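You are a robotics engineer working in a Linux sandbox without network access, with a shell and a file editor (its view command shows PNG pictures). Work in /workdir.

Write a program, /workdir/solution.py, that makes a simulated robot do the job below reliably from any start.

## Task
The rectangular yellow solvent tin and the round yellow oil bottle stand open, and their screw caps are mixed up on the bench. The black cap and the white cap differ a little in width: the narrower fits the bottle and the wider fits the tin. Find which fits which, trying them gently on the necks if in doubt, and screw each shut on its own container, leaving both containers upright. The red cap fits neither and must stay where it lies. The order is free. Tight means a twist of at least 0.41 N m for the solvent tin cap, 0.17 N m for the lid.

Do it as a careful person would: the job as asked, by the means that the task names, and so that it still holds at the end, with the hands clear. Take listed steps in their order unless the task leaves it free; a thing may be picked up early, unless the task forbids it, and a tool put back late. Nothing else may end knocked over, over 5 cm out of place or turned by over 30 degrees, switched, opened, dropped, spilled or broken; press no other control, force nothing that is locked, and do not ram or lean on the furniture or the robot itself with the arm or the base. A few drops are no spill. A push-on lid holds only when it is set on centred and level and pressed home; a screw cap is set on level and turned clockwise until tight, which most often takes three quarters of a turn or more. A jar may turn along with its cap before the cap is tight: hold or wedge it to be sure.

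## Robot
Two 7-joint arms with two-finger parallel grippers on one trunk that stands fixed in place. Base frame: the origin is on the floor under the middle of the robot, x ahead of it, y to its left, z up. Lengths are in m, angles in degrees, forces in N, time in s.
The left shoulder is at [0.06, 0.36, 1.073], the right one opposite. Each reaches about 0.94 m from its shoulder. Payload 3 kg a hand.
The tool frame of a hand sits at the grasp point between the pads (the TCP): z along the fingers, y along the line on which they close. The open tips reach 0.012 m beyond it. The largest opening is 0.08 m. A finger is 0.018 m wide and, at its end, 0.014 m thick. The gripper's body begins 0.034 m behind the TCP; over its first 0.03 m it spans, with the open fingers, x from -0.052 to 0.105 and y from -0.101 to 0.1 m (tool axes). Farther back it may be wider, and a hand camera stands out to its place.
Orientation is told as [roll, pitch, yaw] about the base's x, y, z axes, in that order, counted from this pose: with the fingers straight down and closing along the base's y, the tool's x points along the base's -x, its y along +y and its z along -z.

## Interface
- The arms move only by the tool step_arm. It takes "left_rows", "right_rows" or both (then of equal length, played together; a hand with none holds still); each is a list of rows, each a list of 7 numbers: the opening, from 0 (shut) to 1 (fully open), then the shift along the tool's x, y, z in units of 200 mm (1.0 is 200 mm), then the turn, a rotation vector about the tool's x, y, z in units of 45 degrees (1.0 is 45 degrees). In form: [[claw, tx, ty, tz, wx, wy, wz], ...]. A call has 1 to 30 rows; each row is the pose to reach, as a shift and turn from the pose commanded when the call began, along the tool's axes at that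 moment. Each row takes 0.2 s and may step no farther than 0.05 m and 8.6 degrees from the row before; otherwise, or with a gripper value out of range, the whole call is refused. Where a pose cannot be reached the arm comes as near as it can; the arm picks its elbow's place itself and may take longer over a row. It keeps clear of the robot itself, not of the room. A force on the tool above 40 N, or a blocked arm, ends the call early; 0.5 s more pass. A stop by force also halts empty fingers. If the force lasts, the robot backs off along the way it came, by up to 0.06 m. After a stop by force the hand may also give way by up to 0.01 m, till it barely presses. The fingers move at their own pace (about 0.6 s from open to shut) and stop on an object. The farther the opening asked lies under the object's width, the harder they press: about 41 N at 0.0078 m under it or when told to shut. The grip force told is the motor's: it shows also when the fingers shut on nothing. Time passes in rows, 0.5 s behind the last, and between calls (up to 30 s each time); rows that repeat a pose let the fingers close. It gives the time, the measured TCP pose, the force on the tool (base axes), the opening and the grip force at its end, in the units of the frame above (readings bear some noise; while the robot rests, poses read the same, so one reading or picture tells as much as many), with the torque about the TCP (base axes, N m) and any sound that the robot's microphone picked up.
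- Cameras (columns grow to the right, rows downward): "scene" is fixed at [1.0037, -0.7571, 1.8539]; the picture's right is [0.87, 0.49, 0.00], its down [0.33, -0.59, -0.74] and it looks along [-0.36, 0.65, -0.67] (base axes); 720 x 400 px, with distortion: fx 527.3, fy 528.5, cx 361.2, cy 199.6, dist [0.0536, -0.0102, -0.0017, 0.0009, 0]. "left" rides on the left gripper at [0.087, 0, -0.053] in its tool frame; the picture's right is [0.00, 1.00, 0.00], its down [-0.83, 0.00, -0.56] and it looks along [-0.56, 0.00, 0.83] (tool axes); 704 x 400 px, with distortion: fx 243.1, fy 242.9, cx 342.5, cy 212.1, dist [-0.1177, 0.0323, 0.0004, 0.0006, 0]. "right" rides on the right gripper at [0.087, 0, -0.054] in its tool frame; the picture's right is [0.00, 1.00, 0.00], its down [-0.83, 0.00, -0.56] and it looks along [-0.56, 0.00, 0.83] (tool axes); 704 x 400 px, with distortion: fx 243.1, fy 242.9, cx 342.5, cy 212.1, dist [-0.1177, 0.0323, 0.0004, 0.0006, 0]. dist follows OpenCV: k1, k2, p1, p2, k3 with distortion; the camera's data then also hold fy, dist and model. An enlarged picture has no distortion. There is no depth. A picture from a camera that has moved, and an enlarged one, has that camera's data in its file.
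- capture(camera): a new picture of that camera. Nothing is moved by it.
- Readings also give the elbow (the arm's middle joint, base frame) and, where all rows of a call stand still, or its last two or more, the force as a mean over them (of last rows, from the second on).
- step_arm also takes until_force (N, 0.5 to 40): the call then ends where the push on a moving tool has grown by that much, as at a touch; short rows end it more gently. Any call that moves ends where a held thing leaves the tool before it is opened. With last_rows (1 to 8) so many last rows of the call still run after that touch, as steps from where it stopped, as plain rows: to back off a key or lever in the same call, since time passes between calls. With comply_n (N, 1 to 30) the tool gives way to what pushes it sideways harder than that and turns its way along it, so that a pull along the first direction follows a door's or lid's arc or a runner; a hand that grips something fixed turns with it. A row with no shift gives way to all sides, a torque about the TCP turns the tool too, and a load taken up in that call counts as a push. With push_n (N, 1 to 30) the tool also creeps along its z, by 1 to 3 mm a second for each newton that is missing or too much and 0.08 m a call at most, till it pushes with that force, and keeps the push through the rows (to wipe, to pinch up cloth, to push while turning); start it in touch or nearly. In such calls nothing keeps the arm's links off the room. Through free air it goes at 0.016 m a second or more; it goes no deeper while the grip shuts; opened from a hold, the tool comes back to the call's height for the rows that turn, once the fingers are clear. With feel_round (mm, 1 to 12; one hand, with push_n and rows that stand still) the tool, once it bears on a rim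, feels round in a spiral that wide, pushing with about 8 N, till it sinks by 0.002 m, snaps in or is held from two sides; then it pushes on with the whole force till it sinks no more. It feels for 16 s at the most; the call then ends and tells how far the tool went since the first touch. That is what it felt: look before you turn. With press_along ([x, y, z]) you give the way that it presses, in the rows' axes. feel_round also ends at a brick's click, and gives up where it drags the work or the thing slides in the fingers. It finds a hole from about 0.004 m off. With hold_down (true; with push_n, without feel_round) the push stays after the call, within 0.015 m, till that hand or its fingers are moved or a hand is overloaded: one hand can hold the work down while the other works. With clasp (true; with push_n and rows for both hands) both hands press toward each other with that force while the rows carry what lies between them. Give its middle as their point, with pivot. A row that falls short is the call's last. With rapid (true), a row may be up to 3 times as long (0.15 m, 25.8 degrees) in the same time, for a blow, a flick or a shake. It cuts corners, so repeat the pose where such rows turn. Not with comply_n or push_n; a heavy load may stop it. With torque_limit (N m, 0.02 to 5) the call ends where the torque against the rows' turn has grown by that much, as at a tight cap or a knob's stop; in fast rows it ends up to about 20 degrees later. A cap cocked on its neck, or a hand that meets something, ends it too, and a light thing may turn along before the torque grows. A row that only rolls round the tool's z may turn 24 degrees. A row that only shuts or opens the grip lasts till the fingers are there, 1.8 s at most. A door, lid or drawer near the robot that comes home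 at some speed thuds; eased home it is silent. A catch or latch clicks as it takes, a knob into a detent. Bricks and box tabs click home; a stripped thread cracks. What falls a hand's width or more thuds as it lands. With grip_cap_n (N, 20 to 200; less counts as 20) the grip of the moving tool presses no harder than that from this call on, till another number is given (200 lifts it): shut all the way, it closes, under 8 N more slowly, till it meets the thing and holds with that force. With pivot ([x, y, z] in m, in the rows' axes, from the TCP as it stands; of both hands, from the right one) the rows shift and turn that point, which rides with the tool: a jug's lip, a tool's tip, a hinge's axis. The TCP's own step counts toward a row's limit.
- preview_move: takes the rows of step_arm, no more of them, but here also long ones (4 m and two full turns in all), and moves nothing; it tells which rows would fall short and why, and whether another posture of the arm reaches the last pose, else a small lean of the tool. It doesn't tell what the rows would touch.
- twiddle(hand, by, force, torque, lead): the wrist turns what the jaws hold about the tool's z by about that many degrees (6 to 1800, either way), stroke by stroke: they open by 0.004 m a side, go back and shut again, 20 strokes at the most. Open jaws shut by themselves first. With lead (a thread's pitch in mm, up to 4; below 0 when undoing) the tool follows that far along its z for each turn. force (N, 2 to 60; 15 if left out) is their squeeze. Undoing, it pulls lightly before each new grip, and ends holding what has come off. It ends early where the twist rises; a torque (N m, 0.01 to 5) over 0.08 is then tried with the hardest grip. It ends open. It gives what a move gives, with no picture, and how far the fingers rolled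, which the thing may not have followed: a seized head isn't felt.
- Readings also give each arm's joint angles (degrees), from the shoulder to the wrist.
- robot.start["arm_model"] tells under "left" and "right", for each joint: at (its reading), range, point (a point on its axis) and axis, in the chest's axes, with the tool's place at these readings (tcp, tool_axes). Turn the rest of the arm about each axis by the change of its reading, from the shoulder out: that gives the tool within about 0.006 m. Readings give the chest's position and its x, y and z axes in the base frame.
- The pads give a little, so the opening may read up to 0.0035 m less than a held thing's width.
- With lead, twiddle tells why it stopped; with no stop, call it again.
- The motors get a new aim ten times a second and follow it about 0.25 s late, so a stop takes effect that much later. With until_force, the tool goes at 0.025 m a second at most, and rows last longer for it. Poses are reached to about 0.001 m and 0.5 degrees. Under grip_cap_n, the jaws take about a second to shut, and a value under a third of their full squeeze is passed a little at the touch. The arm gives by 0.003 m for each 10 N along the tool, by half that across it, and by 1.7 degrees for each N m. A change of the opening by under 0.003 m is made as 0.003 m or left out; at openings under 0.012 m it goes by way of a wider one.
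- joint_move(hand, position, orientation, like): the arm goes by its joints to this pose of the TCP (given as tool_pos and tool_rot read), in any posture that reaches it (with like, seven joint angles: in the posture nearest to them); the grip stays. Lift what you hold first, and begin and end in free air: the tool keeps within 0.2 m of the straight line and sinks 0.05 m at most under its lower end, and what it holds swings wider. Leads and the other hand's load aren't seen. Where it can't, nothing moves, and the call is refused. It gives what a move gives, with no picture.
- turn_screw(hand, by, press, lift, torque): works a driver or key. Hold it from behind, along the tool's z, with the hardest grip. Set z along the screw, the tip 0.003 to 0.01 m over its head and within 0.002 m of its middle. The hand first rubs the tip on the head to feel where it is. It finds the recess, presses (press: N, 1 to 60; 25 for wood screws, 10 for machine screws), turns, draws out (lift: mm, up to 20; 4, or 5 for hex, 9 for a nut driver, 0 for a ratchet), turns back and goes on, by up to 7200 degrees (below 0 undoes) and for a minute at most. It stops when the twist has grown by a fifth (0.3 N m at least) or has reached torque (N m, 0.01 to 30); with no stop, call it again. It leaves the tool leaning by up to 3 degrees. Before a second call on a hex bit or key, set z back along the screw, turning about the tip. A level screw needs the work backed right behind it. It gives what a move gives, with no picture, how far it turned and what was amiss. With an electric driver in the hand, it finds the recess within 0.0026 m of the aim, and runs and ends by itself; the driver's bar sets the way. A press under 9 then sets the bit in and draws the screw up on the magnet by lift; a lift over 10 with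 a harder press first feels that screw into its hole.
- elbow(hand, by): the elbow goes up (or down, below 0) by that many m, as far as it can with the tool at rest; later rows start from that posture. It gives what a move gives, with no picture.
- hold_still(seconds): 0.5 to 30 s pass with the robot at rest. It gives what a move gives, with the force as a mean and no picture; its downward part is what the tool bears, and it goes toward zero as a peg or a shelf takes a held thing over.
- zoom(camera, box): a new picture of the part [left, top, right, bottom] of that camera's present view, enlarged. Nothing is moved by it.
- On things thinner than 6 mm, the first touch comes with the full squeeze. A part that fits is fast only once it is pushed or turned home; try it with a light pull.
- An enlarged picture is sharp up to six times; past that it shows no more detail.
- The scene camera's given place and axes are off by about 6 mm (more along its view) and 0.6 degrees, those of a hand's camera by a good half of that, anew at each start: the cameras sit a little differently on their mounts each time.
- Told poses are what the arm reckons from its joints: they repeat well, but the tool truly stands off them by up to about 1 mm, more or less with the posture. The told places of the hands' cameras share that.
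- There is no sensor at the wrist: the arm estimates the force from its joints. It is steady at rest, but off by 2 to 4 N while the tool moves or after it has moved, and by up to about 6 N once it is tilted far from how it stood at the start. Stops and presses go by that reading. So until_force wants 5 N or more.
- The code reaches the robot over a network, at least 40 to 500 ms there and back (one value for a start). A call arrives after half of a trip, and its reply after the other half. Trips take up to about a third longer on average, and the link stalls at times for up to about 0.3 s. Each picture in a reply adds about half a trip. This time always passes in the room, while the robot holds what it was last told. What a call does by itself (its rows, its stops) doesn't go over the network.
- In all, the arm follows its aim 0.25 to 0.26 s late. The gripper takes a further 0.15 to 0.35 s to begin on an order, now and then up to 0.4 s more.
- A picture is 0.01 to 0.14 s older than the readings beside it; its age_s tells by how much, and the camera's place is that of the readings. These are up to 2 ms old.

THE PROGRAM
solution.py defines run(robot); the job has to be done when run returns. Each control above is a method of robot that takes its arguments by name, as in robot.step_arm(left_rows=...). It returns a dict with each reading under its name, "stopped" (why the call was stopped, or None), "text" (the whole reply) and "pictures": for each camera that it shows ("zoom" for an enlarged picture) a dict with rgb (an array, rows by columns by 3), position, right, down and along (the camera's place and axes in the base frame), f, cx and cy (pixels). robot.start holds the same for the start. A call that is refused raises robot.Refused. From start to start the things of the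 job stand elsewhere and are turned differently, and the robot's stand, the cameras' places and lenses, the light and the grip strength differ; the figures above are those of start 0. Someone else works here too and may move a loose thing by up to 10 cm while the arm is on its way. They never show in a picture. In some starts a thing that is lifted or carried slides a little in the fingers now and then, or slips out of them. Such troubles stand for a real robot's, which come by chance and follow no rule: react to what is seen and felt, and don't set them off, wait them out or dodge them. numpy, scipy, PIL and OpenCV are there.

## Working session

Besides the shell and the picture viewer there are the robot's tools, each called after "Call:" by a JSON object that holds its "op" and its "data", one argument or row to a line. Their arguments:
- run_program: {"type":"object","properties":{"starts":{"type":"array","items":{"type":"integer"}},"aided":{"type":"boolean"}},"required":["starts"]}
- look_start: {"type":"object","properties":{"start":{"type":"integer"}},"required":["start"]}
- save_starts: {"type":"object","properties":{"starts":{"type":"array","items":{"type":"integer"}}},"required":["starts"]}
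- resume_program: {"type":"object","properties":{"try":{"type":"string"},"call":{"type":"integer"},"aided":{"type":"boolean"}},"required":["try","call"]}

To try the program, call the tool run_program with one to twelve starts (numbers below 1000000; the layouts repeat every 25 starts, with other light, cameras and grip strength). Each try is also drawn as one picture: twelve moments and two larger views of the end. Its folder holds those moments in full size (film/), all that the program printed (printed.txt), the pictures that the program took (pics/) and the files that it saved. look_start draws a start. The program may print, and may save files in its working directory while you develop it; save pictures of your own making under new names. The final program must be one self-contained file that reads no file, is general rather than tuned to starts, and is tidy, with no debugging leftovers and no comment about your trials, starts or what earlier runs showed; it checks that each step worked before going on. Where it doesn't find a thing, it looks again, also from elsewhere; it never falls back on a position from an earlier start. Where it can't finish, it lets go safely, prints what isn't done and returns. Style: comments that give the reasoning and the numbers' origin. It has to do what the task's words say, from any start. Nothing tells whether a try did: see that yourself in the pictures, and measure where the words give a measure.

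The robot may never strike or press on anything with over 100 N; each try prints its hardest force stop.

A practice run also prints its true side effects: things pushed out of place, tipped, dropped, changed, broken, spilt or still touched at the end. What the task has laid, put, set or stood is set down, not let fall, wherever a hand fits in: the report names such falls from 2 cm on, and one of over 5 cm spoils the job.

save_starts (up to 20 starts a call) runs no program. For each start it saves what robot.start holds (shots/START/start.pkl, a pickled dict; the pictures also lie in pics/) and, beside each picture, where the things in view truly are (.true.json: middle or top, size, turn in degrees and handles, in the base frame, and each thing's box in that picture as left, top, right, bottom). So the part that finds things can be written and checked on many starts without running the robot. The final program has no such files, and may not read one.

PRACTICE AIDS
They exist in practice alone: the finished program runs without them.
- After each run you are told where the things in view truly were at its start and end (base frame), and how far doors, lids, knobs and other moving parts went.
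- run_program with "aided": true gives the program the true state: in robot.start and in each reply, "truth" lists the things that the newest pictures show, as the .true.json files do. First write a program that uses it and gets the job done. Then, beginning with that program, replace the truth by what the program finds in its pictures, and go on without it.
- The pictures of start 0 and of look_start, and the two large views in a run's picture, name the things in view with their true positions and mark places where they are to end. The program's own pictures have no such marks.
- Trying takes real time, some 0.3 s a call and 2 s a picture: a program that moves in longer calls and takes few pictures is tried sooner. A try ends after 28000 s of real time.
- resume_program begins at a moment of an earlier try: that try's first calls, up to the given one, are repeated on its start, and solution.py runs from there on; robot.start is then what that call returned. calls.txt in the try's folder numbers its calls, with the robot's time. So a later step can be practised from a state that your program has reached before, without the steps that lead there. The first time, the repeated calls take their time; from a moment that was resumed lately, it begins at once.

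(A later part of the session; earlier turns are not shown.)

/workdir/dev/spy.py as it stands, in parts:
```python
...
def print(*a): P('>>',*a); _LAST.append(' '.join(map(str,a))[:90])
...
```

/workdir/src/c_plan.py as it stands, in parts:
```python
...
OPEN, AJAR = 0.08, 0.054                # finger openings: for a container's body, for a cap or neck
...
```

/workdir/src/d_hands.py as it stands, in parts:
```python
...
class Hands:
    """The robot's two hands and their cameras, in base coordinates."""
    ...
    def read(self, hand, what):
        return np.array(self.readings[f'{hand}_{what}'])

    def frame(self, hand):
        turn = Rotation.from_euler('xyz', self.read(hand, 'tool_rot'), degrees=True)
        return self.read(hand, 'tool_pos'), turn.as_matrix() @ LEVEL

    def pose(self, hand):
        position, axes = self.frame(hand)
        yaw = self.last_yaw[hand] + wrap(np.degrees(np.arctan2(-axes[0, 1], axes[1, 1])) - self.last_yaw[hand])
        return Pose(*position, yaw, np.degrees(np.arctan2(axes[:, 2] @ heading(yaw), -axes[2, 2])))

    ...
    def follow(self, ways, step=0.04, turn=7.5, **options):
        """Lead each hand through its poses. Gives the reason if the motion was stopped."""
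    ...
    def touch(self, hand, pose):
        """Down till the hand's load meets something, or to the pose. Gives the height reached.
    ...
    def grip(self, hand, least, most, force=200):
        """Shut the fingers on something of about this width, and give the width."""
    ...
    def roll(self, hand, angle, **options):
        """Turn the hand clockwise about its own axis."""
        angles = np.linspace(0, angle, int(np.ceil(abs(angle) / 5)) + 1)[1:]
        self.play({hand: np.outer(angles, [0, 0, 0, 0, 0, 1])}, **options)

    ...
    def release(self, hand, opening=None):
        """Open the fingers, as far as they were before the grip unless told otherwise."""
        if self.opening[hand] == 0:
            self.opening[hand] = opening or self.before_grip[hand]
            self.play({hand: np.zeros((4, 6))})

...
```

```bash
cd /workdir; cat src/e_job.py; cat dev/spy.py
```

```text
# --------------------------------------------------------------------- the job
# (left, right) poses for pictures of the bench's whole front strip. The later
# rounds look from other sides, and are used only while something is missing.
SURVEY = [[(Pose(x, left, 1.27, yaw), Pose(x, right, 1.27, -yaw)) for left, right in ((0.42, -0.12), (0.12, -0.42))]
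          for x, yaw in ((0.64, 0), (0.68, 50), (0.68, -50), (0.5, 0))]
ENOUGH = {'tin': 0.5, 'bottle': 0.55, 'white': 0.68, 'black': 0.68, 'red': 0.6}     # match scores

# Tight is 0.41 and 0.17. Past that the twist climbs for some 15 degrees more to the thread's end,
# and there the fingers slip, at 0.5 to 0.9 on the tin and 0.4 to 0.5 on the bottle, so they strip
# nothing. The aims are for the mean over 40 degrees, well above the reading's drift of 0.1.
TWIST_AIM = {'tin': 0.44, 'bottle': 0.28}
TURNING_GRIP = {'tin': 200, 'bottle': 25}
# A cap drops onto its neck from up to 0.8 mm off, so tries 1.2 mm apart leave no gaps.
SEAT_TRIES = [np.zeros(3), *(0.0012 * heading(np.array([0, 180, 60, 240, 120, 300]))),
              *(0.0023 * heading(np.arange(0, 360, 30))), *(0.0034 * heading(np.arange(0, 360, 20)))]


class Job:
    def __init__(self, robot):
        self.hands = Hands(robot)
        self.world = {}         # the things that stand on the bench
        self.exact = set()      # those seen from close by, which is better than a survey
        self.homes = {}
        self.shifted = set()
        self.colours = {}       # the cap for each container
        self.capped = set()     # containers whose cap is on the neck
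        self.tight = set()
        self.doubts = []        # odd matches that a survey has been made for
        self.failures = []      # (hand, pose) of steps that went wrong
        self.planner = None
        self.steps = []         # what is left of the plan
        self.expected = {}      # the world for which that was planned

    # ----- finding
    def find(self, views, name, tin):
        if name == 'bottle':
            return find_bottle(views, tin, self.colours[name] if name in self.capped else None)
        if name != 'tin':
            return find_cap(views, name)
        found, score = find_tin(views)
        if 'tin' in self.capped:    # the open mouth no longer tells the ends apart
            found = found._replace(yaw=wrap(tin.yaw + wrap(found.yaw - tin.yaw, 180)))
        return found, score

    def survey(self):
        """Find everything anew, and map the bench for the planner."""
        gone = [self.colours[name] for name in self.capped]
        wanted = [name for name in ENOUGH if name not in gone]
        views = []
        for stops in SURVEY:
            for left, right in stops:
                self.hands.follow({'left': [left], 'right': [right]})
                views += [self.hands.view(hand) for hand in SIDE]
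            found = {}
            for name in wanted:
                thing, score = self.find(views, name, self.world.get('tin') if name == 'tin' else found.get('tin'))
                if score > ENOUGH[name]:
                    found[name] = thing
            if len(found) == len(wanted):
                break
        self.hands.follow({hand: [HOME[hand]] for hand in SIDE})
        missing = [name for name in wanted if name not in found and (name in CONTAINERS or name != 'red' and not self.colours)]
        if missing:
            raise Trouble('cannot find: ' + ', '.join(missing))

        for name, thing in found.items():
            if name in self.exact and same_place(thing, self.world[name], 0.008):
                found[name] = self.world[name]
            else:
                self.exact.discard(name)
                self.note(thing)
        self.world = found
        self.planner = Planner(*map_bench(views, found.values()), self.colours, self.homes, self.failures)

    def note(self, thing):
        """Take a thing's new place. Unless the robot has shifted a container, it belongs where it is found."""
        if thing.name in CONTAINERS and thing.name not in self.shifted:
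            self.homes[thing.name] = thing
        self.world[thing.name] = thing

    def circle(self, name):
        """Height, radius and darkness of the round edge by which a thing is located exactly."""
        if name in CONTAINERS:
            return RIM[name], MOUTH[name], True
        heights = [CAP_HEIGHT[container] for container, colour in self.colours.items() if colour == name]
        return BENCH + heights[0] if heights else CAP_TOP, np.mean([*CAP_RADIUS.values()]), name == 'black'

    def sight(self, hand, name):
        """Locate a thing's axis in an enlarged picture. Gives (camera, centre, radius), or None."""
        thing = self.world[name]
        z, radius, dark = self.circle(name)
        picture = self.hands.zoom(hand, axis_of(thing, z), radius + 0.016)
        fit = fit_circle(picture, axis_of(thing, z), radius, dark)
        if fit is None:
            return None
        self.centre_on(name, fit[0])
        return (picture.origin, *fit)

    def must_sight(self, hand, name):
        seen = self.sight(hand, name) or self.sight(hand, name)
        if not seen:
            raise Trouble(f'the {name} is not where it was')
        return seen

    def centre_on(self, name, axis):
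        thing = self.world[name]
        dx, dy = axis[:2] - axis_of(thing)[:2]
        self.note(thing._replace(x=thing.x + dx, y=thing.y + dy))
        self.exact.add(name)

    def look(self, hand, name, pose):
        """Check from above a pose that a thing, and what stands round it, is where it should be."""
        self.hands.rise(hand)
        self.hands.follow({hand: [lookout(pose)]})
        views, tin = [self.hands.view(hand)], self.world['tin']
        for thing in besides(self.world, name):
            found, score = self.find(views, thing.name, tin)
            if score > ENOUGH[thing.name] + 0.1 and distance(found, thing) > 0.025 \
                    and all(distance(found, doubt) > 0.025 for doubt in self.doubts):
                self.doubts.append(found)
                raise Trouble(f'the {thing.name} seems to have been moved')
        if name in self.capped or name == 'tin':
            found, score = self.find(views, name, tin)
            if score < ENOUGH[name] - 0.1 or not same_place(found, self.world[name], 0.02):
                raise Trouble(f'the {name} is not where it was')
            if name not in self.capped or name not in self.exact or not same_place(found, self.world[name], 0.005):
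                self.note(found)
        if name not in self.capped:
            self.must_sight(hand, name)

    def calibrate(self, hand, name, poses):
        """Find how the camera really sits, from an open mouth seen at several yaws.

        The mouth's known size gives the camera's height. The mouth stays put, so
        whatever part of its apparent place turns with the hand is the camera's offset.
        """
        seen = []
        for pose in poses:
            self.hands.follow({hand: [pose]})
            seen.append((self.hands.frame(hand)[1], *self.must_sight(hand, name)))
        axes, cameras, centres, radii = map(np.array, zip(*seen))
        heights = cameras[:, 2] - RIM[name]
        too_high = np.mean(heights * (1 - MOUTH[name] / radii))
        points = (cameras + (centres - cameras) * (1 - too_high / heights)[:, None])[:, :2].ravel()
        terms = np.concatenate([np.c_[np.eye(2), turn[:2, :2]] for turn in axes])
        fit = np.linalg.lstsq(terms, points, rcond=None)[0]
        if np.abs(terms @ fit - points).max() > 0.002:
            raise Trouble(f'the {name} moved while it was being measured')
        self.hands.misfit[hand] += [*fit[2:], -too_high]
        self.centre_on(name, fit)

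    def overlook(self, hand, thing):
        """An upright pose over a thing, or as near as the arm reaches, with the camera looking outward."""
        line = axis_of(thing)[:2] - shoulder(hand)[:2]
        x, y = shoulder(hand)[:2] + unit(line) * min(np.linalg.norm(line), 0.75)
        return Pose(x, y, 1.11, np.degrees(np.arctan2(line[1], line[0])))

    def prepare(self):
        """Calibrate both cameras, then measure the two caps: the wider is the tin's."""
        for hand in SIDE:
            name = min(CONTAINERS, key=lambda name: np.linalg.norm(axis_of(self.world[name]) - shoulder(hand)))
            pose = self.overlook(hand, self.world[name])
            self.calibrate(hand, name, [pose._replace(yaw=pose.yaw + turn) for turn in (-45, 0, 45)])
            self.hands.go_home()
        radii = {}
        for colour in ('white', 'black'):
            hand = 'left' if self.world[colour].y > 0 else 'right'
            pose = self.overlook(hand, self.world[colour])
            sides = [lookout(pose._replace(yaw=pose.yaw + turn)) for turn in (0, 70, -70, -140 * SIDE[hand])]
            for side in sides:      # a container may hide the cap from one side
                self.hands.follow({hand: [side]})
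                seen = self.sight(hand, colour)
                if seen:
                    radii[colour] = seen[2]
                    break
            self.hands.go_home()
        if len(radii) < 2 or abs(radii['white'] - radii['black']) < 0.0006:
            raise Trouble('could not tell the caps apart')
        self.colours = dict(zip(('bottle', 'tin'), sorted(radii, key=radii.get)))
        print(', '.join(f'the {colour} cap is {2000 * radii[colour]:.1f} mm wide and goes on the {name}'
                        for name, colour in self.colours.items()))

    # ----- handling
    def take(self, planned, grasp):
        """Grip a thing from above, where it is now. Gives the hand's pose."""
        hands, hand, name = self.hands, grasp.hand, planned.name

        def aim():
            pose = carried(grasp.pose, planned, self.world[name][1:])
            if self.planner.room(Sweep(hand, (hover(pose), pose), grasp.opening), besides(self.world, name)) < 0.002:
                raise Trouble(f'there is no room to take the {name} as planned')
            return pose

        hands.opening[hand] = grasp.opening
        self.look(hand, name, grasp.pose)
        hands.go(hand, hover(aim()))
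        if name not in CONTAINERS and not grasp.pose.pitch:
            # Seen from the same height as the neck will be, what is left of the camera's error cancels.
            hands.lower(hand, aim()._replace(z=CAP_TOP + SIGHT))
            self.must_sight(hand, name)
        pose = aim()
        if name == 'bottle' and name in self.capped:    # the cap keeps the fingers off the shoulder for 4 mm more
            pose = pose._replace(z=pose.z - 0.004)
        hands.lower(hand, pose)
        hands.settle(hand, pose)
        if name in CONTAINERS:
            hands.grip(hand, *((0.055, 0.066) if grasp.opening == OPEN else (0.02, 0.036)))
        else:       # the pads give by up to 2 mm; the other cap is 3 mm wider or narrower
            width, = (2 * CAP_RADIUS[container] for container, colour in self.colours.items() if colour == name)
            hands.grip(hand, width - 0.0028, width + 0.001)
        return pose

    def set_down(self, hand, pose):
        """Lower a held thing to the bench by touch, and let go. It may have slid down the pads by 20 mm."""
        height = self.hands.touch(hand, pose._replace(z=pose.z - 0.004))
        if self.hands.holds(hand) and height > pose.z + 0.022:
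            raise Trouble('something is in the way under the hand')
        self.hands.release(hand)

    def shift(self, step):
        hands, hand, name = self.hands, step.grasp.hand, step.thing.name
        taken = self.take(step.thing, step.grasp)
        way = [taken._replace(z=step.way[0].z), *step.way[1:]]
        way = [pose._replace(z=pose.z + taken.z - step.grasp.pose.z) for pose in way]
        self.shifted.add(name)
        self.exact.discard(name)
        try:
            hands.go(hand, way[0], step=0.004)
            hands.go(hand, *way[1:], step=0.012, turn=4)       # slowly enough not to slop
            self.set_down(hand, way[-1]._replace(z=taken.z))
        except Trouble:
            now = hands.pose(hand)
            if hands.holds(hand):
                passed = int(np.argmin([distance(now, pose) + 0.001 * abs(now.yaw - pose.yaw) for pose in way]))
                hands.follow({hand: way[passed::-1]}, step=0.012, turn=4)
                self.set_down(hand, taken)
            self.world[name] = self.world[name]._replace(yaw=self.world[name].yaw + hands.pose(hand).yaw - taken.yaw)
            raise
        self.world[name] = step.goal
        self.exact.add(name)
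        hands.go_home()

    def close(self, step):
        """Hold a container, fetch its cap and screw it on."""
        hands, hand, holder, name = self.hands, step.hand, OTHER[step.hand], step.thing.name
        hands.change_posture(holder, READY[holder], HOLDING_JOINTS)
        _, turn = stance(self.world[name], hand, step.yaw)
        self.look(hand, name, turn)
        if name not in self.capped:
            over = Pose(*axis_of(self.world[name], RIM[name] + SIGHT), turn.yaw)
            hands.go(hand, hover(over))
            self.calibrate(hand, name, [over._replace(yaw=turn.yaw + SIDE[hand] * by) for by in (120, 60, 0)])
        step = self.planner.closing(self.world, name)
        if not step or step.hand != hand:
            raise Trouble(f'there is no room to close the {name} as planned')

        hold, turn = stance(step.thing, hand, step.yaw)
        hands.rise(hand)
        hands.follow({hand: [standoff(turn)]})
        hands.go(holder, hover(hold))
        if name not in self.capped:
            self.must_sight(hand, name)
        if not same_place(self.world[name], step.thing, 0.004):
            raise Trouble(f'the {name} has been moved')
        hands.lower(holder, hold)
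        hands.grip(holder, 0.055, 0.066)

        if name not in self.capped:
            cap = self.world[self.colours[name]]
            taken = self.take(cap, step.grasp)
            self.exact.discard(cap.name)
            try:
                turn = self.seat(hand, name, turn._replace(yaw=turn.yaw + SWING))
            except Trouble:
                if hands.holds(hand):
                    hands.travel(hand, hover(taken))
                    hands.lower(hand, taken._replace(z=taken.z + LOW))
                    self.set_down(hand, taken)
                raise
            self.capped.add(name)
            del self.world[cap.name]
        else:
            hands.opening[hand] = AJAR
            turn = turn._replace(yaw=turn.yaw + SWING)
            hands.go(hand, hover(turn))
            hands.lower(hand, turn)
        self.screw(hand, name, turn)
        self.tight.add(name)
        hands.go_home()

    def seat(self, hand, name, turn):
        """Set the held cap over the neck, down to the start of the thread. Gives the pose for turning it."""
        hands = self.hands
        hands.travel(hand, hover(turn))
        hands.go(hand, turn._replace(z=RIM[name] + SIGHT), step=0.015)
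        mouth = self.must_sight(hand, name)[1]
        tcp, axes = hands.frame(hand)
        picture = hands.zoom(hand, tcp + 0.01 * axes[:, 2], 0.02)
        held = [0, 0, held_cap_depth(picture, tcp, axes, CAP_RADIUS[name], CAP_HEIGHT[name])]
        if not hands.holds(hand):
            raise Trouble('the cap has slipped out')
        level = tool_axes(turn.yaw, 0.0)
        for offset in SEAT_TRIES:
            above = Pose(*(mouth - level @ (held + offset) + [0, 0, 0.003]), turn.yaw)
            hands.go(hand, above, step=0.008)
            hands.settle(hand, above)
            sunk = above.z - 0.003 - hands.touch(hand, above._replace(z=above.z - 0.016))
            if 0.0028 < sunk < 0.012:       # a cap that is over the neck sinks by 5 to 9 mm
                hands.roll(hand, 2 * SWING, push_n=5)       # a light push makes the thread take
                hands.tug(hand)
                return turn._replace(x=mouth[0], y=mouth[1])
            hands.go(hand, hands.pose(hand)._replace(z=above.z), step=0.004)
        raise Trouble(f'the cap did not go onto the {name}')

    def screw(self, hand, name, turn):
        """Turn a started cap clockwise, stroke by stroke, until its twist is well past tight."""
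        hands, width, twists = self.hands, 2 * CAP_RADIUS[name], []
        for _ in range(12):
            hands.release(hand, width + 0.012)
            hands.go(hand, turn)
            hands.settle(hand, turn)
            hands.grip(hand, width - 0.0035, width + 0.002, TURNING_GRIP[name])
            slack = hands.twist(hand)
            for _ in range(6):
                hands.roll(hand, SWING / 3)
                twists.append(hands.twist(hand) - slack)
                if not (hands.holds(hand) and hands.holds(OTHER[hand])):
                    raise Trouble(f'lost hold of the {name}')
                if sum(twists[-4:]) / 4 > TWIST_AIM[name]:
                    return twists
        raise Trouble(f'the cap on the {name} does not get tight')

    def advance(self, only_tidy):
        """Look, plan and carry out the next step. True once nothing is left that can be done."""
        self.survey()
        if not self.colours:
            self.prepare()
            return False
        steps, self.steps = self.steps, []
        if not steps or not all(name in self.expected and same_place(thing, self.expected[name], 0.012)
                                for name, thing in self.world.items()):
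            names = [name for name in CONTAINERS if name not in self.tight and not only_tidy
                     and (name in self.capped or self.colours[name] in self.world)]
            steps, undone = self.planner.plan(self.world, names)
            self.expected = dict(self.world)
            if not steps and undone:
                raise Trouble('found no way to go on')
            if not steps:
                return True
        step = steps[0]
        try:
            (self.shift if isinstance(step, Shift) else self.close)(step)
        except (Trouble, self.hands.robot.Refused):
            self.failures.append(step.grasp[1:3] if isinstance(step, Shift)
                                 else (step.hand, stance(step.thing, step.hand, step.yaw)[1]))
            raise
        self.steps, self.expected = steps[1:], self.planner.after(self.expected, [step])
        return False

    def undone(self):
        faults = [f'the {name} is not screwed shut' for name in CONTAINERS if name not in self.tight]
        return faults + [f'the {name} is not back in its place' for name, home in self.homes.items()
                         if astray(self.world[name], home)]


def same_place(a, b, within):
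    return distance(a, b) < within and abs(wrap(a.yaw - b.yaw)) < 500 * within


def run(robot):
    job, troubles = Job(robot), 0
    for _ in range(50):
        try:
            if job.advance(only_tidy=troubles > 9):
                break
        except (Trouble, robot.Refused) as trouble:
            print('Starting over:', trouble)
            job.hands.go_home()
            troubles += 1
            if troubles > 12:
                break
    faults = job.undone()
    print('Not done: ' + '; '.join(faults) if faults else 'Both containers are shut tight and in their places.')


# ======================= DEV SPY
import pickle, time, traceback, functools
np.set_printoptions(precision=1,suppress=True,linewidth=200)
def _key(t):
    if 'size' not in t: return None
    n=t['name']
    return {'yellow solvent tin':'tin','lemon oil bottle':'bottle','solvent tin cap':'white','small glass jar':'jar'}.get(n) or (n=='lid' and ('red' if t['size'][0]>0.033 else 'black')) or None
TR={}; LOG=[]; NOW={'t':0,'n':0}; HELD=set()
_print=print; _F=open('spy.txt','w',buffering=1); _LAST=[]
def P(*a): _print('%5.0f #%d'%(NOW['t'],NOW['n']),*a,file=_F)
def print(*a): P('>>',*a); _LAST.append(' '.join(map(str,a))[:90])
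class Spy:
    def __init__(s,r): s.r=r; s.Refused=r.Refused; s.start=r.start; s.last=r.start; s.see(r.start,'start',{})
    def see(s,o,name,k):
        NOW['t']=o.get('t',NOW['t'])
        if 'left_tool_pos' in o: s.last=o
        for t in o.get('truth',[]):
            q=_key(t)
            if not q: continue
            if q in TR and q not in HELD and not(q in('white','black') and t['centre'][2]>0.99) and (np.linalg.norm(np.array(TR[q]['centre'])-t['centre'])>0.004 or abs(t['tilt']-TR[q]['tilt'])>3):
                P('!MOVED',q,TR[q]['centre'],TR[q]['yaw'],'->',t['centre'],t['yaw'],'tilt',t['tilt'],'since',TR[q]['t'],s.last['left_tool_pos'],s.last['right_tool_pos'])
            TR[q]=dict(t,t=NOW['t'])
        st=o.get('stopped')
        if st and 'as much as was asked' not in st and not k.get('torque_limit'): P('!STOP',st[:200])
        for l in o.get('text','').split('\n'):
            if any(w in l.lower() for w in('sound','heard','thud','crack','click','fell short','falls short')) and l[:40] not in (st or ''): P('!TEXT',l[:200])
    def __getattr__(s,name):
        def f(**k):
            o=getattr(s.r,name)(**k); NOW['n']+=1; s.see(o,name,k)
            if name in('zoom','capture'):
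                pic=list(o['pictures'].values())[-1]; tag=NOW.get('tag') or ''
                if 'seat' in tag and 'sight' not in tag:
                    t=TR['white' if tag.endswith('tin') else 'black']; p,R=NOW['job'].hands.frame(k['camera']); NOW['held']=((np.array(t['centre'])-p)@R*1000,t['tilt'])
                LOG.append(dict(n=NOW['n'],kind=name,hand=k['camera'],pic=dict(pic,rgb=None),truth=dict(TR),tag=NOW.get('tag'),pos=s.last[k['camera']+'_tool_pos'],rot=s.last[k['camera']+'_tool_rot'],misfit=NOW['job'].hands.misfit[k['camera']].copy(),world={k:tuple(v) for k,v in NOW['job'].world.items()}))
            return o
        return f
def _err(t):
    if t.name not in TR: return '?'
    w=TR[t.name]; e=(np.array([t.x,t.y])-w['centre'][:2])*1000
    return '%.1f,%.1f'%tuple(e)+(',%.0f°'%wrap(t.yaw-w['yaw']-180) if t.name=='tin' else '')
def _wrap(cls,name,before=None,after=None):
    f=getattr(cls,name)
    @functools.wraps(f)
    def g(s,*a,**k):
        old=NOW.get('tag'); NOW['tag']=(old or '')+'/'+name+''.join(':'+x for x in a if isinstance(x,str))
        try:
            if before: before(s,*a)
            t0=time.process_time(); r=f(s,*a,**k); NOW['cpu']=time.process_time()-t0
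            if after: after(s,r,*a)
            return r
        finally: NOW['tag']=old
    setattr(cls,name,g)
def _step(s):
    if isinstance(s,Shift):
        g=s.grasp
        return '%s%s%s>(%.2f,%.2f%s)%s%s'%(g.hand[0].upper(),s.thing.name[:3],'N' if s.thing.name=='tin' and g.opening==AJAR else '',s.goal.x,s.goal.y,',%+d'%wrap(s.goal.yaw-s.thing.yaw) if s.thing.name=='tin' else '','p%d'%g.pose.pitch if g.pose.pitch else '','H' if s.way[0].z-g.pose.z>0.02 else '')
    return '[%s %s %d c%.1f]'%(s.hand[0],s.thing.name[:3],s.yaw,s.cost)
_wrap(Job,'__init__',lambda s,*a:NOW.update(job=s))
_wrap(Job,'survey',None,lambda s,r:P('survey',' '.join(k[:3]+':'+_err(t) for k,t in s.world.items())))
_wrap(Job,'sight',None,lambda s,r,h,n:P('   sight',h[0],n,r and (_err(s.world[n]),'r%.2f'%(r[2]*1000))))
_wrap(Job,'look')
_wrap(Job,'find',None,lambda s,r,v,n,t:len(v)==1 and NOW['tag'].split('/')[-2].endswith(n) and P('   look',n,_err(r[0]),'%.2f'%r[1]))
_hcd=held_cap_depth
def held_cap_depth(*a): NOW['depth']=_hcd(*a); return NOW['depth']
_wrap(Job,'take',None,lambda s,r,t,g:(HELD.add(t.name),P('  took',t.name,s.hands.read(g.hand,'opening'),s.hands.read(g.hand,'finger_force'))))
_wrap(Job,'calibrate',None,lambda s,r,h,n,p:P('  calib',h,n,s.hands.misfit[h]*1000,_err(s.world[n])))
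_wrap(Job,'shift',lambda s,st:P('SHIFT',_step(st)),lambda s,r,st:HELD.clear())
_wrap(Job,'close',lambda s,st:P('CLOSE',_step(st)),lambda s,r,st:(s.hands.robot.r.capture(camera='scene') and 0))
_wrap(Job,'seat',None,lambda s,r,h,n,t:P('  seated','%.1f'%(NOW['depth']*1000),'z %.4f'%s.hands.pose(h).z,NOW.get('held')))
_wrap(Job,'screw',None,lambda s,r,h,n,t:P('  screwed',len(r)*10+60,' '.join('%.0f'%(x*100) for x in r)))
_wrap(Hands,'touch',None,lambda s,r,h,p:P('   touch %+.1f'%((r-p.z)*1000),s.read(h,'ft_force')))
_wrap(Hands,'grip',None,lambda s,r,h,a,b,*c:a>0.05 and P('   grip',h,r,s.read(h,'joint angles'),s.read(h,'elbow')*100))
_plan=Planner.plan
def _p(s,w,n,depth=[0]):
    depth[0]+=1; t0=time.process_time()
    try: r=_plan(s,w,n)
    finally: depth[0]-=1
    if not depth[0]: P('PLAN %.0fs'%(time.process_time()-t0),r[1],' '.join(map(_step,r[0])))
    return r
Planner.plan=_p
_wrap(Hands,'tug',None,lambda s,r,h:P('   tug',r))
_run=run
def run(robot):
    try: _run(Spy(robot))
    except Exception: P(traceback.format_exc()); _LAST.append('CRASH '+traceback.format_exc()[-60:])
    _print(len(_LAST)-2,'troubles;',_LAST[-1])
    pickle.dump(LOG,open('log.pkl','wb'))
```

```bash
cd /workdir; ls runs/021_start4; sed -n 150,185p runs/021_start4/calls.txt | cut -c1-260; cat runs/021_start4/spy.txt | cut -c1-220 | tail -40
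```

```text
calls.txt
film
film.png
log.pkl
pics
printed.txt
solution.py
spy.txt
150 293.4 s step_arm
151 293.7 s capture
152 294.1 s capture
153 298.1 s step_arm
154 301.8 s step_arm
155 302.1 s capture
156 303.5 s step_arm
157 308.1 s step_arm
158 309.1 s step_arm
159 310.1 s step_arm
160 311.1 s step_arm
161 312.1 s step_arm
162 314.6 s step_arm
163 316.3 s step_arm
164 321.5 s step_arm
165 325.3 s step_arm
166 328.3 s step_arm
167 329.9 s step_arm
168 331.9 s step_arm
169 333.5 s step_arm
170 335.7 s step_arm
171 338.6 s step_arm
172 339.0 s capture
173 339.4 s capture
174 342.0 s step_arm
175 342.4 s capture
176 342.9 s capture
177 347.1 s step_arm
178 347.4 s capture
179 347.9 s capture
180 351.3 s step_arm
181 351.6 s capture
182 352.1 s capture
183 356.6 s step_arm
184 383.9 s step_arm
185 384.2 s capture
  177 #82    sight l black ('-0.3,-0.4', 'r14.58')
  184 #85   took black 0.0289 31.2
  191 #89    sight l bottle ('-0.1,0.4', 'r10.71')
  197 #93    touch +3.3 [-3.1  1.8  5.1]
  203 #96    tug (np.float64(3.8), np.float64(-1.25), np.float64(0.00029999999999996696))
  203 #96   seated 15.8 z 1.0137 (array([-0.5, -0.3,  7.6]), 0)
  268 #138   screwed 300 -2 3 1 4 1 4 -3 -10 2 8 -4 -10 -2 1 -11 6 -12 -6 -3 15 21 33 24 38
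  298 #152 survey tin:2.5,-3.3,-1° bot:-0.1,0.4 whi:1.0,-1.1 red:-1.4,1.7
  298 #152 SHIFT Rbot>(0.67,-0.30)
  302 #154    look bottle 1.7,-1.5 0.86
  315 #161   took bottle 0.0286 31.1
  330 #166    touch +4.9 [-1.2 -1.8  0. ]
  339 #170 !MOVED bottle [0.481, -0.425, 1.131] -102.0 -> [0.639, -0.094, 1.2] -101.0 tilt 1 since 335.7 [0.6391, 0.4204, 1.2699] [0.6394, -0.1189, 1.2692]
  342 #173 !MOVED bottle [0.639, -0.094, 1.2] -101.0 -> [0.64, -0.395, 1.201] -102.0 tilt 0 since 338.6 [0.6404, 0.1202, 1.2709] [0.639, -0.4212, 1.2708]
  347 #176 !MOVED bottle [0.64, -0.395, 1.202] -102.0 -> [0.7, -0.102, 1.2] -152.0 tilt 0 since 342.0 [0.6806, 0.4177, 1.269] [0.6808, -0.1187, 1.2693]
  351 #179 !MOVED bottle [0.7, -0.103, 1.2] -152.0 -> [0.7, -0.405, 1.2] -152.0 tilt 1 since 347.1 [0.6801, 0.1218, 1.2701] [0.6805, -0.4215, 1.2698]
  357 #182 !MOVED bottle [0.7, -0.405, 1.2] -152.0 -> [0.48, -0.424, 1.131] -102.0 tilt 1 since 351.3 [0.4791, 0.4503, 1.1999] [0.4804, -0.45, 1.2]
  357 #182 survey tin:3.8,-0.8,-1° bot:448.4,87.6 whi:1.0,-1.1 red:0.0,-2.5
  357 #182 PLAN 23s 1 LtinN>(0.73,-0.05,+14)p20 [r tin -75 c0.4]
  357 #182 SHIFT LtinN>(0.73,-0.05,+14)p20
  384 #184    look tin 3.3,-1.2,-1° 0.90
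  384 #185    sight l tin ('-0.0,-0.4,-1°', 'r11.55')
  395 #191   took tin 0.0245 31.0
  397 #193 !STOP stopped in row 1 (left hand): the held thing left the tool; the commanded pose is now the measured one
  397 #193 >> Starting over: the left hand was stopped: stopped in row 1 (left hand): the held thing left the tool; the commanded pose is now the measured one
  408 #197 !MOVED bottle [0.481, -0.423, 1.13] -102.0 -> [0.562, 0.095, 0.031] -176.0 tilt 90 since 404.0 [0.6405, 0.4205, 1.2693] [0.6398, -0.1213, 1.2707]
  408 #197 !TEXT heard: thud, thud
  448 #221 >> Starting over: cannot find: bottle
  492 #246 >> Starting over: cannot find: bottle
  537 #271 >> Starting over: cannot find: bottle
  584 #297 >> Starting over: cannot find: bottle
  633 #323 >> Starting over: cannot find: bottle
  678 #348 >> Starting over: cannot find: bottle
  721 #373 >> Starting over: cannot find: bottle
  766 #398 >> Starting over: cannot find: bottle
  811 #424 >> Starting over: cannot find: bottle
  853 #449 >> Starting over: cannot find: bottle
  895 #474 >> Starting over: cannot find: bottle
  940 #499 >> Starting over: cannot find: bottle
  940 #499 >> Not done: the tin is not screwed shut; the bottle is not back in its place
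```

```bash
cd /workdir; cat dev/r1.py; cat dev/ld.py; cat dev/sum.sh; cat mk.sh; cat dev/t3.py; cat mont.py
```

```text
def run(robot):
    np.set_printoptions(precision=1,suppress=True,linewidth=200)
    H=Hands.__new__(Hands); H.robot=robot; H.readings=robot.start; H.opening={'left':OPEN,'right':0.0}; H.before_grip={'left':AJAR,'right':AJAR}; H.last_yaw={'left':0,'right':0}
    hand='right'
    def st():
        o=robot.capture(camera='right'); p,R=H.frame(hand)
        print('%.0f'%H.readings['t'],'%.3f'%p[2],[(round((t['centre'][2]-p[2])*1000),t['tilt']) for t in o['truth'] if t['name'] in('lid','lemon oil bottle') and t['centre'][2]>0.9],H.read(hand,'opening'),H.read(hand,'ft_force'))
    st(); p=H.pose(hand); print(p)
    for dz in (4,8,12,16,20,24,28,32,34,34): print(H.follow({hand:[p._replace(z=p.z+dz/1000)]},step=0.004) or '',end=''); st()
    for y in (0.14,0.18,0.2,0.16,0.12,0.16):
        print(H.follow({hand:[p._replace(z=p.z+0.034,y=y)]},step=0.012) or '',end=''); st()
import pickle,glob,time,sys,os
exec(open('/workdir/src/a_head.py').read()+open('/workdir/src/b_vision.py').read()+open('/workdir/src/c_plan.py').read())
sys.path.insert(0,'/workdir'); from mont import mont
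np.set_printoptions(precision=1,suppress=True,linewidth=200)
LEVEL=np.diag([-1.,1,-1])
def load(run):
    L=pickle.load(open(run+'/log.pkl','rb')); F=sorted(f for f in glob.glob(run+'/pics/*.png') if '/000_' not in f and 'scene' not in f)
    F.sort(key=lambda f:int(os.path.basename(f).split('_')[0]))
    assert len(F)>=len(L),(len(F),len(L))
    for e,f in zip(L,F):
        e['file']=f; e['run']=run; e['R']=Rotation.from_euler('xyz',e['rot'],degrees=True).as_matrix()@LEVEL
    return L
def data(e): return dict(e['pic'],rgb=cv2.imread(e['file'])[...,::-1].copy(),position=e['pic']['position']-e['R']@e['misfit'])
def true(e,k):
    w=e['truth'][k]; return Thing(k,*w['centre'][:2],float(wrap(w['yaw']+180)) if k=='tin' else 0.0)
def woods(L):
    W={}
    for e in L:
        if e['kind']=='capture' and e['hand'] not in W: W[e['hand']]=View(data(e)).wood
    return W
#!/bin/sh
for f in runs/$1_*/spy.txt; do echo "== $f"; grep -E "PLAN|>> [SNB]|!|screwed|tug|Trace|Error" $f | sed 's/np.float64//g' | cut -c1-${2:-210}; awk '/CLOSE/{t=0} /touch/{t++} /seated/{printf "tries %d; ",t} END{print ""}' $f; done
#!/bin/sh
cd /workdir
cat src/a_head.py src/b_vision.py src/c_plan.py src/d_hands.py src/e_job.py "$@" > solution.py && python3 -c "import ast;ast.parse(open('solution.py').read())"
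exec(open('dev/ld.py').read())
L=load(sys.argv[1]); k=sys.argv[2]; last=None; ims=[]
for e in L:
    t=e['truth'].get(k)
    if t and (t['centre'],t['tilt'])!=last: last=(t['centre'],t['tilt']); print(e['n'],t['t'],t['centre'],t['yaw'],t['tilt'],t['foot_top_z'],e['tag'][-30:],e['pos'])
    if str(e['n']) in sys.argv[3:]: ims.append(e['file'])
if ims: mont([cv2.imread(f) for f in ims],'v/a.png',2,1)
import sys,numpy as np,cv2
def mont(files,out,cols=2,scale=1.0):
    ims=[cv2.imread(f) if isinstance(f,str) else f for f in files]
    h=max(i.shape[0] for i in ims); w=max(i.shape[1] for i in ims)
    rows=(len(ims)+cols-1)//cols
    M=np.zeros((rows*h,cols*w,3),np.uint8)
    for k,i in enumerate(ims):
        M[(k//cols)*h:(k//cols)*h+i.shape[0],(k%cols)*w:(k%cols)*w+i.shape[1]]=i
    if scale!=1: M=cv2.resize(M,None,fx=scale,fy=scale,interpolation=cv2.INTER_AREA if scale<1 else cv2.INTER_CUBIC)
    cv2.imwrite(out,M)
if __name__=='__main__':
    mont(sys.argv[4:],sys.argv[1],int(sys.argv[2]),float(sys.argv[3]))
```

```bash
cd /workdir; ls runs/021_start4/pics | sed -n 55,80p; cat > dev/r2.py <<'EOF'

def run(robot):
    np.set_printoptions(precision=4,suppress=True,linewidth=200)
    print(robot.start['text'][:1500])
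    H=Hands.__new__(Hands); H.robot=robot; H.readings=robot.start; H.opening={'left':OPEN,'right':0.0}; H.before_grip={'left':AJAR,'right':AJAR}; H.last_yaw={'left':0,'right':0}
    hand='right'
    def st():
        o=robot.capture(camera='right'); p,R=H.frame(hand)
        print('%.0f'%H.readings['t'],p,[(t['centre'],t['tilt']) for t in o['truth'] if t['name'] in('lid','lemon oil bottle') and t['centre'][2]>0.9],H.read(hand,'opening'),H.read(hand,'finger_force'),H.read(hand,'ft_force'))
    st(); H.release(hand); print(H.readings['text'][:600]); st()
    p=H.pose(hand)
    for dz in (4,8,20,40): print(H.follow({hand:[p._replace(z=p.z+dz/1000)]},step=0.004) or '',end=''); st()
EOF
./mk.sh dev/r2.py
```

```text
082_zoom.json
082_zoom.png
085_zoom.json
085_zoom.png
087_zoom.json
087_zoom.png
092_zoom.json
092_zoom.png
098_left.json
098_left.png
099_zoom.json
099_zoom.png
103_zoom.json
103_zoom.png
112_zoom.json
112_zoom.png
113_zoom.json
113_zoom.png
176_scene.json
176_scene.png
178_left.json
178_left.png
179_right.json
179_right.png
181_left.json
181_left.png
```

Call:
{"op": "resume_program", "data": {
  "try": "021_start4",
  "call": 167,
  "aided": true
}}

```text
start 4: the program ran to its end; ended at 341 s after 11 calls; force stops 0; side effects: lemon oil was pushed out of place; lemon oil/cap is still touched; picture: runs/022_start4/film.png
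truly, at the start (base frame, m): yellow solvent tin middle [0.81, 0.087, 0.951], turned -88.0 degrees; lemon oil bottle middle [0.753, -0.023, 0.934], turned -100.0 degrees; solvent tin cap middle [0.7, -0.171, 0.867], turned -90.0 degrees; lid middle [0.7, 0.249, 0.868], turned -90.0 degrees; small glass jar middle [0.71, -0.4, 0.895], turned -90.0 degrees; lid middle [0.67, 0.029, 0.871], turned -90.0 degrees
truly, at the end (base frame, m): yellow solvent tin middle [0.81, 0.087, 0.951], turned -88.0 degrees; lemon oil bottle middle [0.671, -0.288, 0.974], turned -102.0 degrees; lid middle [0.671, -0.287, 1.044], turned -77.0 degrees; small glass jar middle [0.71, -0.4, 0.895], turned -90.0 degrees; solvent tin cap middle [0.7, -0.171, 0.867], turned -90.0 degrees; spare pickup middle [0.735, -0.5, 0.868], turned -98.0 degrees; spare pickup middle [0.795, -0.591, 0.868], turned -78.0 degrees; lid middle [0.67, 0.029, 0.871], turned -90.0 degrees; top tool chest drawer middle [0.799, -0.33, 0.692], slid to 0.0 (shut 0.0, open 0.375); output jack jig middle [0.94, -0.52, 0.874], turned -80.0 degrees; iron lead middle [1.003, -0.412, 0.867]; soldering iron middle [1.066, -0.36, 0.898], turned 0.0 degrees; iron rest middle [1.04, -0.36, 0.883], turned -90.0 degrees; second tool chest drawer middle [0.799, -0.33, 0.622], slid to 0.0 (shut 0.0, open 0.375)
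truly, parts that move: top tool chest drawer slides from 0 (shut) to 375 (open) mm: 0 at the start, 0 to 0 on the way, 0 at the end; second tool chest drawer slides from 0 (shut) to 375 (open) mm: 0 at the start, 0 to 0 on the way, 0 at the end
t: 329.9
left_tool_pos: [0.4796, 0.4502, 1.1993]
left_tool_rot: [0.0, -0.1, 0.0]
left_ft_force: [-0.7, 1.6, 1.6]
left_wrist_torque: [-0.22, 0.0, 0.15]
left_opening: 0.0799
left_finger_force: 0.0
left_joint angles: [26.3, -28.5, -30.8, 123.9, -14.3, 81.2, 0.9]
left_elbow: [-0.001, 0.4369, 1.3849]
right_tool_pos: [0.6701, -0.3004, 1.0038]
right_tool_rot: [-0.4, -0.2, -0.3]
right_ft_force: [-1.2, -1.8, 0.0]
right_wrist_torque: [0.22, -0.21, 0.0]
right_opening: 0.0286
right_finger_force: 30.7
right_joint angles: [-13.4, 15.7, 20.5, 109.3, -7.0, 56.0, 10.6]
right_elbow: [0.222, -0.3689, 1.356]
right joints allow a turn about the tool's z of: [110.0, -250.0]
chest position: [0.0001, -0.0, 1.073]
chest axes: [[1.0, 0.0, 0.0], [0.0, 1.0, 0.0], [0.0, 0.0, 1.0]]
stopped in row 3 (right hand): the force on the tool changed by as much as was asked; the commanded pose now lies on the row's line, as far along as the tool got
330 [ 0.6701 -0.3004  1.0038] [([0.671, -0.301, 0.934], 1), ([0.671, -0.3, 1.004], 1)] 0.0286 30.7 [-1.2 -1.8  0. ]
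t: 332.4
left_tool_pos: [0.4796, 0.4503, 1.1993]
left_tool_rot: [0.0, -0.1, 0.0]
left_ft_force: [-0.8, 1.7, 1.5]
left_mean force: [-0.67, 1.72, 1.52]
left_wrist_torque: [-0.22, -0.02, 0.17]
left_opening: 0.0799
left_finger_force: 0.1
left_joint angles: [26.3, -28.5, -30.8, 123.9, -14.3, 81.2, 0.9]
left_elbow: [-0.001, 0.4369, 1.3849]
right_tool_pos: [0.6701, -0.3004, 1.0039]
right_tool_rot: [-0.3, -0.2, -0.3]
right_ft_force: [-1.1, -2.0, 0.8]
right_mean force: [-1.12, -1.99, 0.69]
right_wrist_torque: [0.23, -0.18, -0.01]
right_opening: 0.0534
right_finger_force: 0.1
right_joint angles: [-13.4,
332 [ 0.6701 -0.3004  1.0039] [([0.671, -0.294, 0.936], 6), ([0.671, -0.288, 1.005], 6)] 0.0534 0.1 [-1.1 -2.   0.8]
334 [ 0.6698 -0.3002  1.0067] [([0.671, -0.288, 0.937], 1), ([0.67, -0.287, 1.007], 1)] 0.0534 0.0 [-1.1 -2.  -2.6]
336 [ 0.6701 -0.3009  1.0124] [([0.671, -0.289, 0.943], 1), ([0.671, -0.288, 1.012], 1)] 0.0537 0.1 [-1.2 -1.9 -2.5]
338 [ 0.6701 -0.3003  1.0236] [([0.67, -0.288, 0.954], 1), ([0.671, -0.287, 1.024], 1)] 0.0537 0.1 [-0.6 -2.6 -3.1]
340 [ 0.6704 -0.3002  1.0439] [([0.671, -0.288, 0.975], 1), ([0.671, -0.287, 1.044], 1)] 0.0537 0.1 [ 0.9 -1.2 -2.8]
```

```bash
cd /workdir; ls runs/022_start4/pics; python3 mont.py v/a.png 2 1.0 $(ls runs/022_start4/pics/*right.png | tail -6)
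```

```text
201_right.json
201_right.png
204_right.json
204_right.png
206_right.json
206_right.png
208_right.json
208_right.png
210_right.json
210_right.png
212_right.json
212_right.png
```

View /workdir/v/a.png

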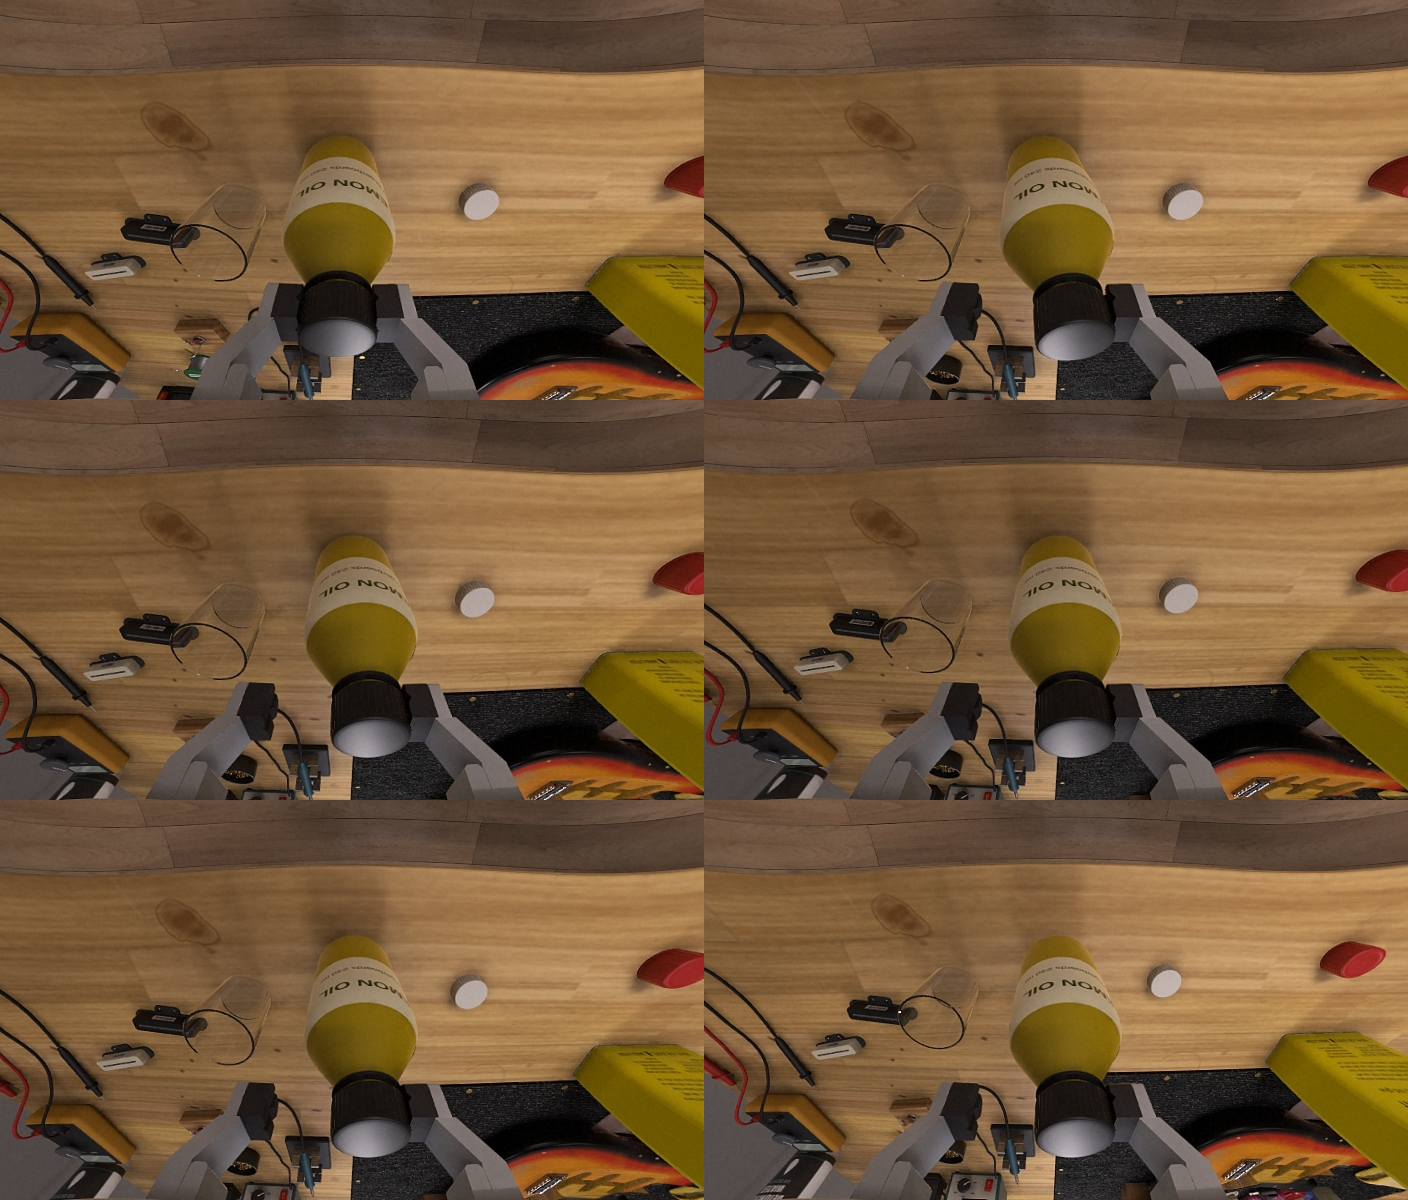

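```bash
cd /workdir; cat > dev/r2.py <<'EOF'

def run(robot):
    np.set_printoptions(precision=4,suppress=True,linewidth=200)
    H=Hands.__new__(Hands); H.robot=robot; H.readings=robot.start; H.opening={'left':OPEN,'right':0.0}; H.before_grip={'left':AJAR,'right':AJAR}; H.last_yaw={'left':0,'right':0}
    hand='right'
    def st(tag=''):
        o=robot.capture(camera='right'); p,R=H.frame(hand)
        T=[t for t in o['truth'] if t['name'] in('lid',) and t['centre'][2]>0.9]
        print(tag,'%.0f'%H.readings['t'],((np.array(T[0]['centre'])-p)*1000).round(1),T[0]['tilt'],T[0]['yaw'],H.read(hand,'opening'),H.read(hand,'ft_force'),H.readings['stopped'] or '')
        return np.array(T[0]['centre'])
    st(); p=H.pose(hand)
    H.release(hand,0.036); st('open 36')
    H.roll(hand,15); st('roll+15')
    H.roll(hand,-30); st('roll-15')
    H.roll(hand,15); st('roll 0')
    H.follow({hand:[p._replace(z=p.z-0.002)]},step=0.002); st('down 2')
    H.follow({hand:[p._replace(x=p.x+0.004)]},step=0.002); st('x+4')
    H.follow({hand:[p._replace(x=p.x-0.004)]},step=0.002); st('x-4')
    H.follow({hand:[p]},step=0.002); st('back')
    H.follow({hand:[p._replace(z=p.z+0.01)]},step=0.002); st('up 10')
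    H.follow({hand:[p]},step=0.002); st('back')
    H.grip(hand,0,1); st('regrip')
    H.release(hand,0.04); st('open 40')
    H.follow({hand:[p._replace(z=p.z+0.01)]},step=0.002); st('up 10')
EOF
./mk.sh dev/r2.py
```

```text
(no output)
```

Call:
{"op": "resume_program", "data": {
  "try": "021_start4",
  "call": 167,
  "aided": true
}}

```text
start 4: the program ran to its end; ended at 359 s after 27 calls; force stops 0; side effects: lemon oil was pushed out of place; lemon oil/cap is still touched; picture: runs/023_start4/film.png
truly, at the start (base frame, m): yellow solvent tin middle [0.81, 0.087, 0.951], turned -88.0 degrees; lemon oil bottle middle [0.753, -0.023, 0.934], turned -100.0 degrees; solvent tin cap middle [0.7, -0.171, 0.867], turned -90.0 degrees; lid middle [0.7, 0.249, 0.868], turned -90.0 degrees; small glass jar middle [0.71, -0.4, 0.895], turned -90.0 degrees; lid middle [0.67, 0.029, 0.871], turned -90.0 degrees
truly, at the end (base frame, m): yellow solvent tin middle [0.81, 0.087, 0.951], turned -88.0 degrees; lemon oil bottle middle [0.671, -0.295, 0.944], turned -102.0 degrees; lid middle [0.671, -0.294, 1.014], turned -77.0 degrees; small glass jar middle [0.71, -0.4, 0.895], turned -90.0 degrees; solvent tin cap middle [0.7, -0.171, 0.867], turned -90.0 degrees; spare pickup middle [0.735, -0.5, 0.868], turned -98.0 degrees; top tool chest drawer middle [0.799, -0.33, 0.692], slid to 0.0 (shut 0.0, open 0.375); spare pickup middle [0.795, -0.591, 0.868], turned -78.0 degrees; lid middle [0.67, 0.029, 0.871], turned -90.0 degrees; output jack jig middle [0.94, -0.52, 0.874], turned -80.0 degrees; iron lead middle [1.003, -0.412, 0.867]; soldering iron middle [1.066, -0.36, 0.898], turned 0.0 degrees; iron rest middle [1.04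, -0.36, 0.883], turned -90.0 degrees; second tool chest drawer middle [0.799, -0.33, 0.622], slid to 0.0 (shut 0.0, open 0.375); black test probe middle [0.843, -0.68, 0.866], turned 0.0 degrees
truly, parts that move: top tool chest drawer slides from 0 (shut) to 375 (open) mm: 0 at the start, 0 to 0 on the way, 0 at the end; second tool chest drawer slides from 0 (shut) to 375 (open) mm: 0 at the start, 0 to 0 on the way, 0 at the end
 330 [0.9 0.4 0.2] 1 -77.0 0.0286 [-1.2 -1.8  0. ] stopped in row 3 (right hand): the force on the tool changed by as much as was asked; the commanded pose now lies on the row's line, as far along as the tool got
open 36 332 [0.9 4.3 0. ] 2 -77.0 0.0354 [-1.1 -2.   1. ] 
roll+15 334 [0.9 3.4 0.1] 2 -92.0 0.0354 [-1.9 -1.7  0.5] 
roll-15 337 [-0.1  4.2  0.3] 1 -62.0 0.0354 [-1.1 -0.7  0.7] 
roll 0 339 [-0.1  4.3  0.2] 1 -77.0 0.0357 [-0.2 -0.4 -0.5] 
down 2 340 [0.9 4.2 0.3] 1 -77.0 0.0354 [-1.  -0.6  3.6] 
x+4 342 [0.3 3.5 0. ] 2 -77.0 0.0357 [-3.2 -0.7  5.1] 
x-4 344 [0.8 4.5 0.1] 1 -77.0 0.0357 [ 0.1 -0.6  4.3] 
back 346 [0.4 3.9 0.4] 1 -77.0 0.0354 [-1.3 -1.1  3.4] 
up 10 348 [0.3 4.3 0.4] 1 -77.0 0.0357 [ 0.6 -1.2 -2.8] 
back 351 [ 0.2  4.6 -0.4] 1 -77.0 0.0357 [ 0.6 -1.2 -1.9] 
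regrip 354 [0.2 0.6 0.5] 0 -77.0 0.0286 [ 0.2 -1.4  0. ] 
open 40 356 [0.2 6.6 0.1] 1 -77.0 0.0394 [ 0.1 -1.3 -1.8] 
up 10 359 [0.3 5.7 0.2] 1 -77.0 0.0394 [ 0.7 -2.2 -2.3]
```

```bash
cd /workdir; cat > dev/r2.py <<'EOF'

def run(robot):
    np.set_printoptions(precision=4,suppress=True,linewidth=200)
    H=Hands.__new__(Hands); H.robot=robot; H.readings=robot.start; H.opening={'left':OPEN,'right':AJAR}; H.before_grip={'left':AJAR,'right':AJAR}; H.last_yaw={'left':0,'right':0}
    hand='right'
    def st(tag=''):
        o=robot.capture(camera='right'); p,R=H.frame(hand)
        T=[t for t in o['truth'] if t['name'] in('lid',) and t['centre'][2]>0.9]
        d=(np.array(T[0]['centre'])-p)@R*1000
        print(tag,'%.0f'%H.readings['t'],d.round(1),T[0]['tilt'],T[0]['yaw'],H.read(hand,'opening'),H.read(hand,'ft_force'),(H.readings['stopped'] or '')[:20])
        return d
    st(); p=H.pose(hand); print(p)
    for k in range(14):
        q=p._replace(yaw=p.yaw+[0,3,6,9,12,15,18][k%7])
        H.follow({hand:[q]},step=0.004)
        H.grip(hand,0,1)
        if k>=7:
            H.follow({hand:[q._replace(z=q.z+0.015)]},step=0.004)
            H.touch(hand,q._replace(z=q.z-0.004))
        H.release(hand,0.044); d=st('open %d'%k)
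        if abs(d[1])>4: break
EOF
./mk.sh dev/r2.py
```

```text
(no output)
```

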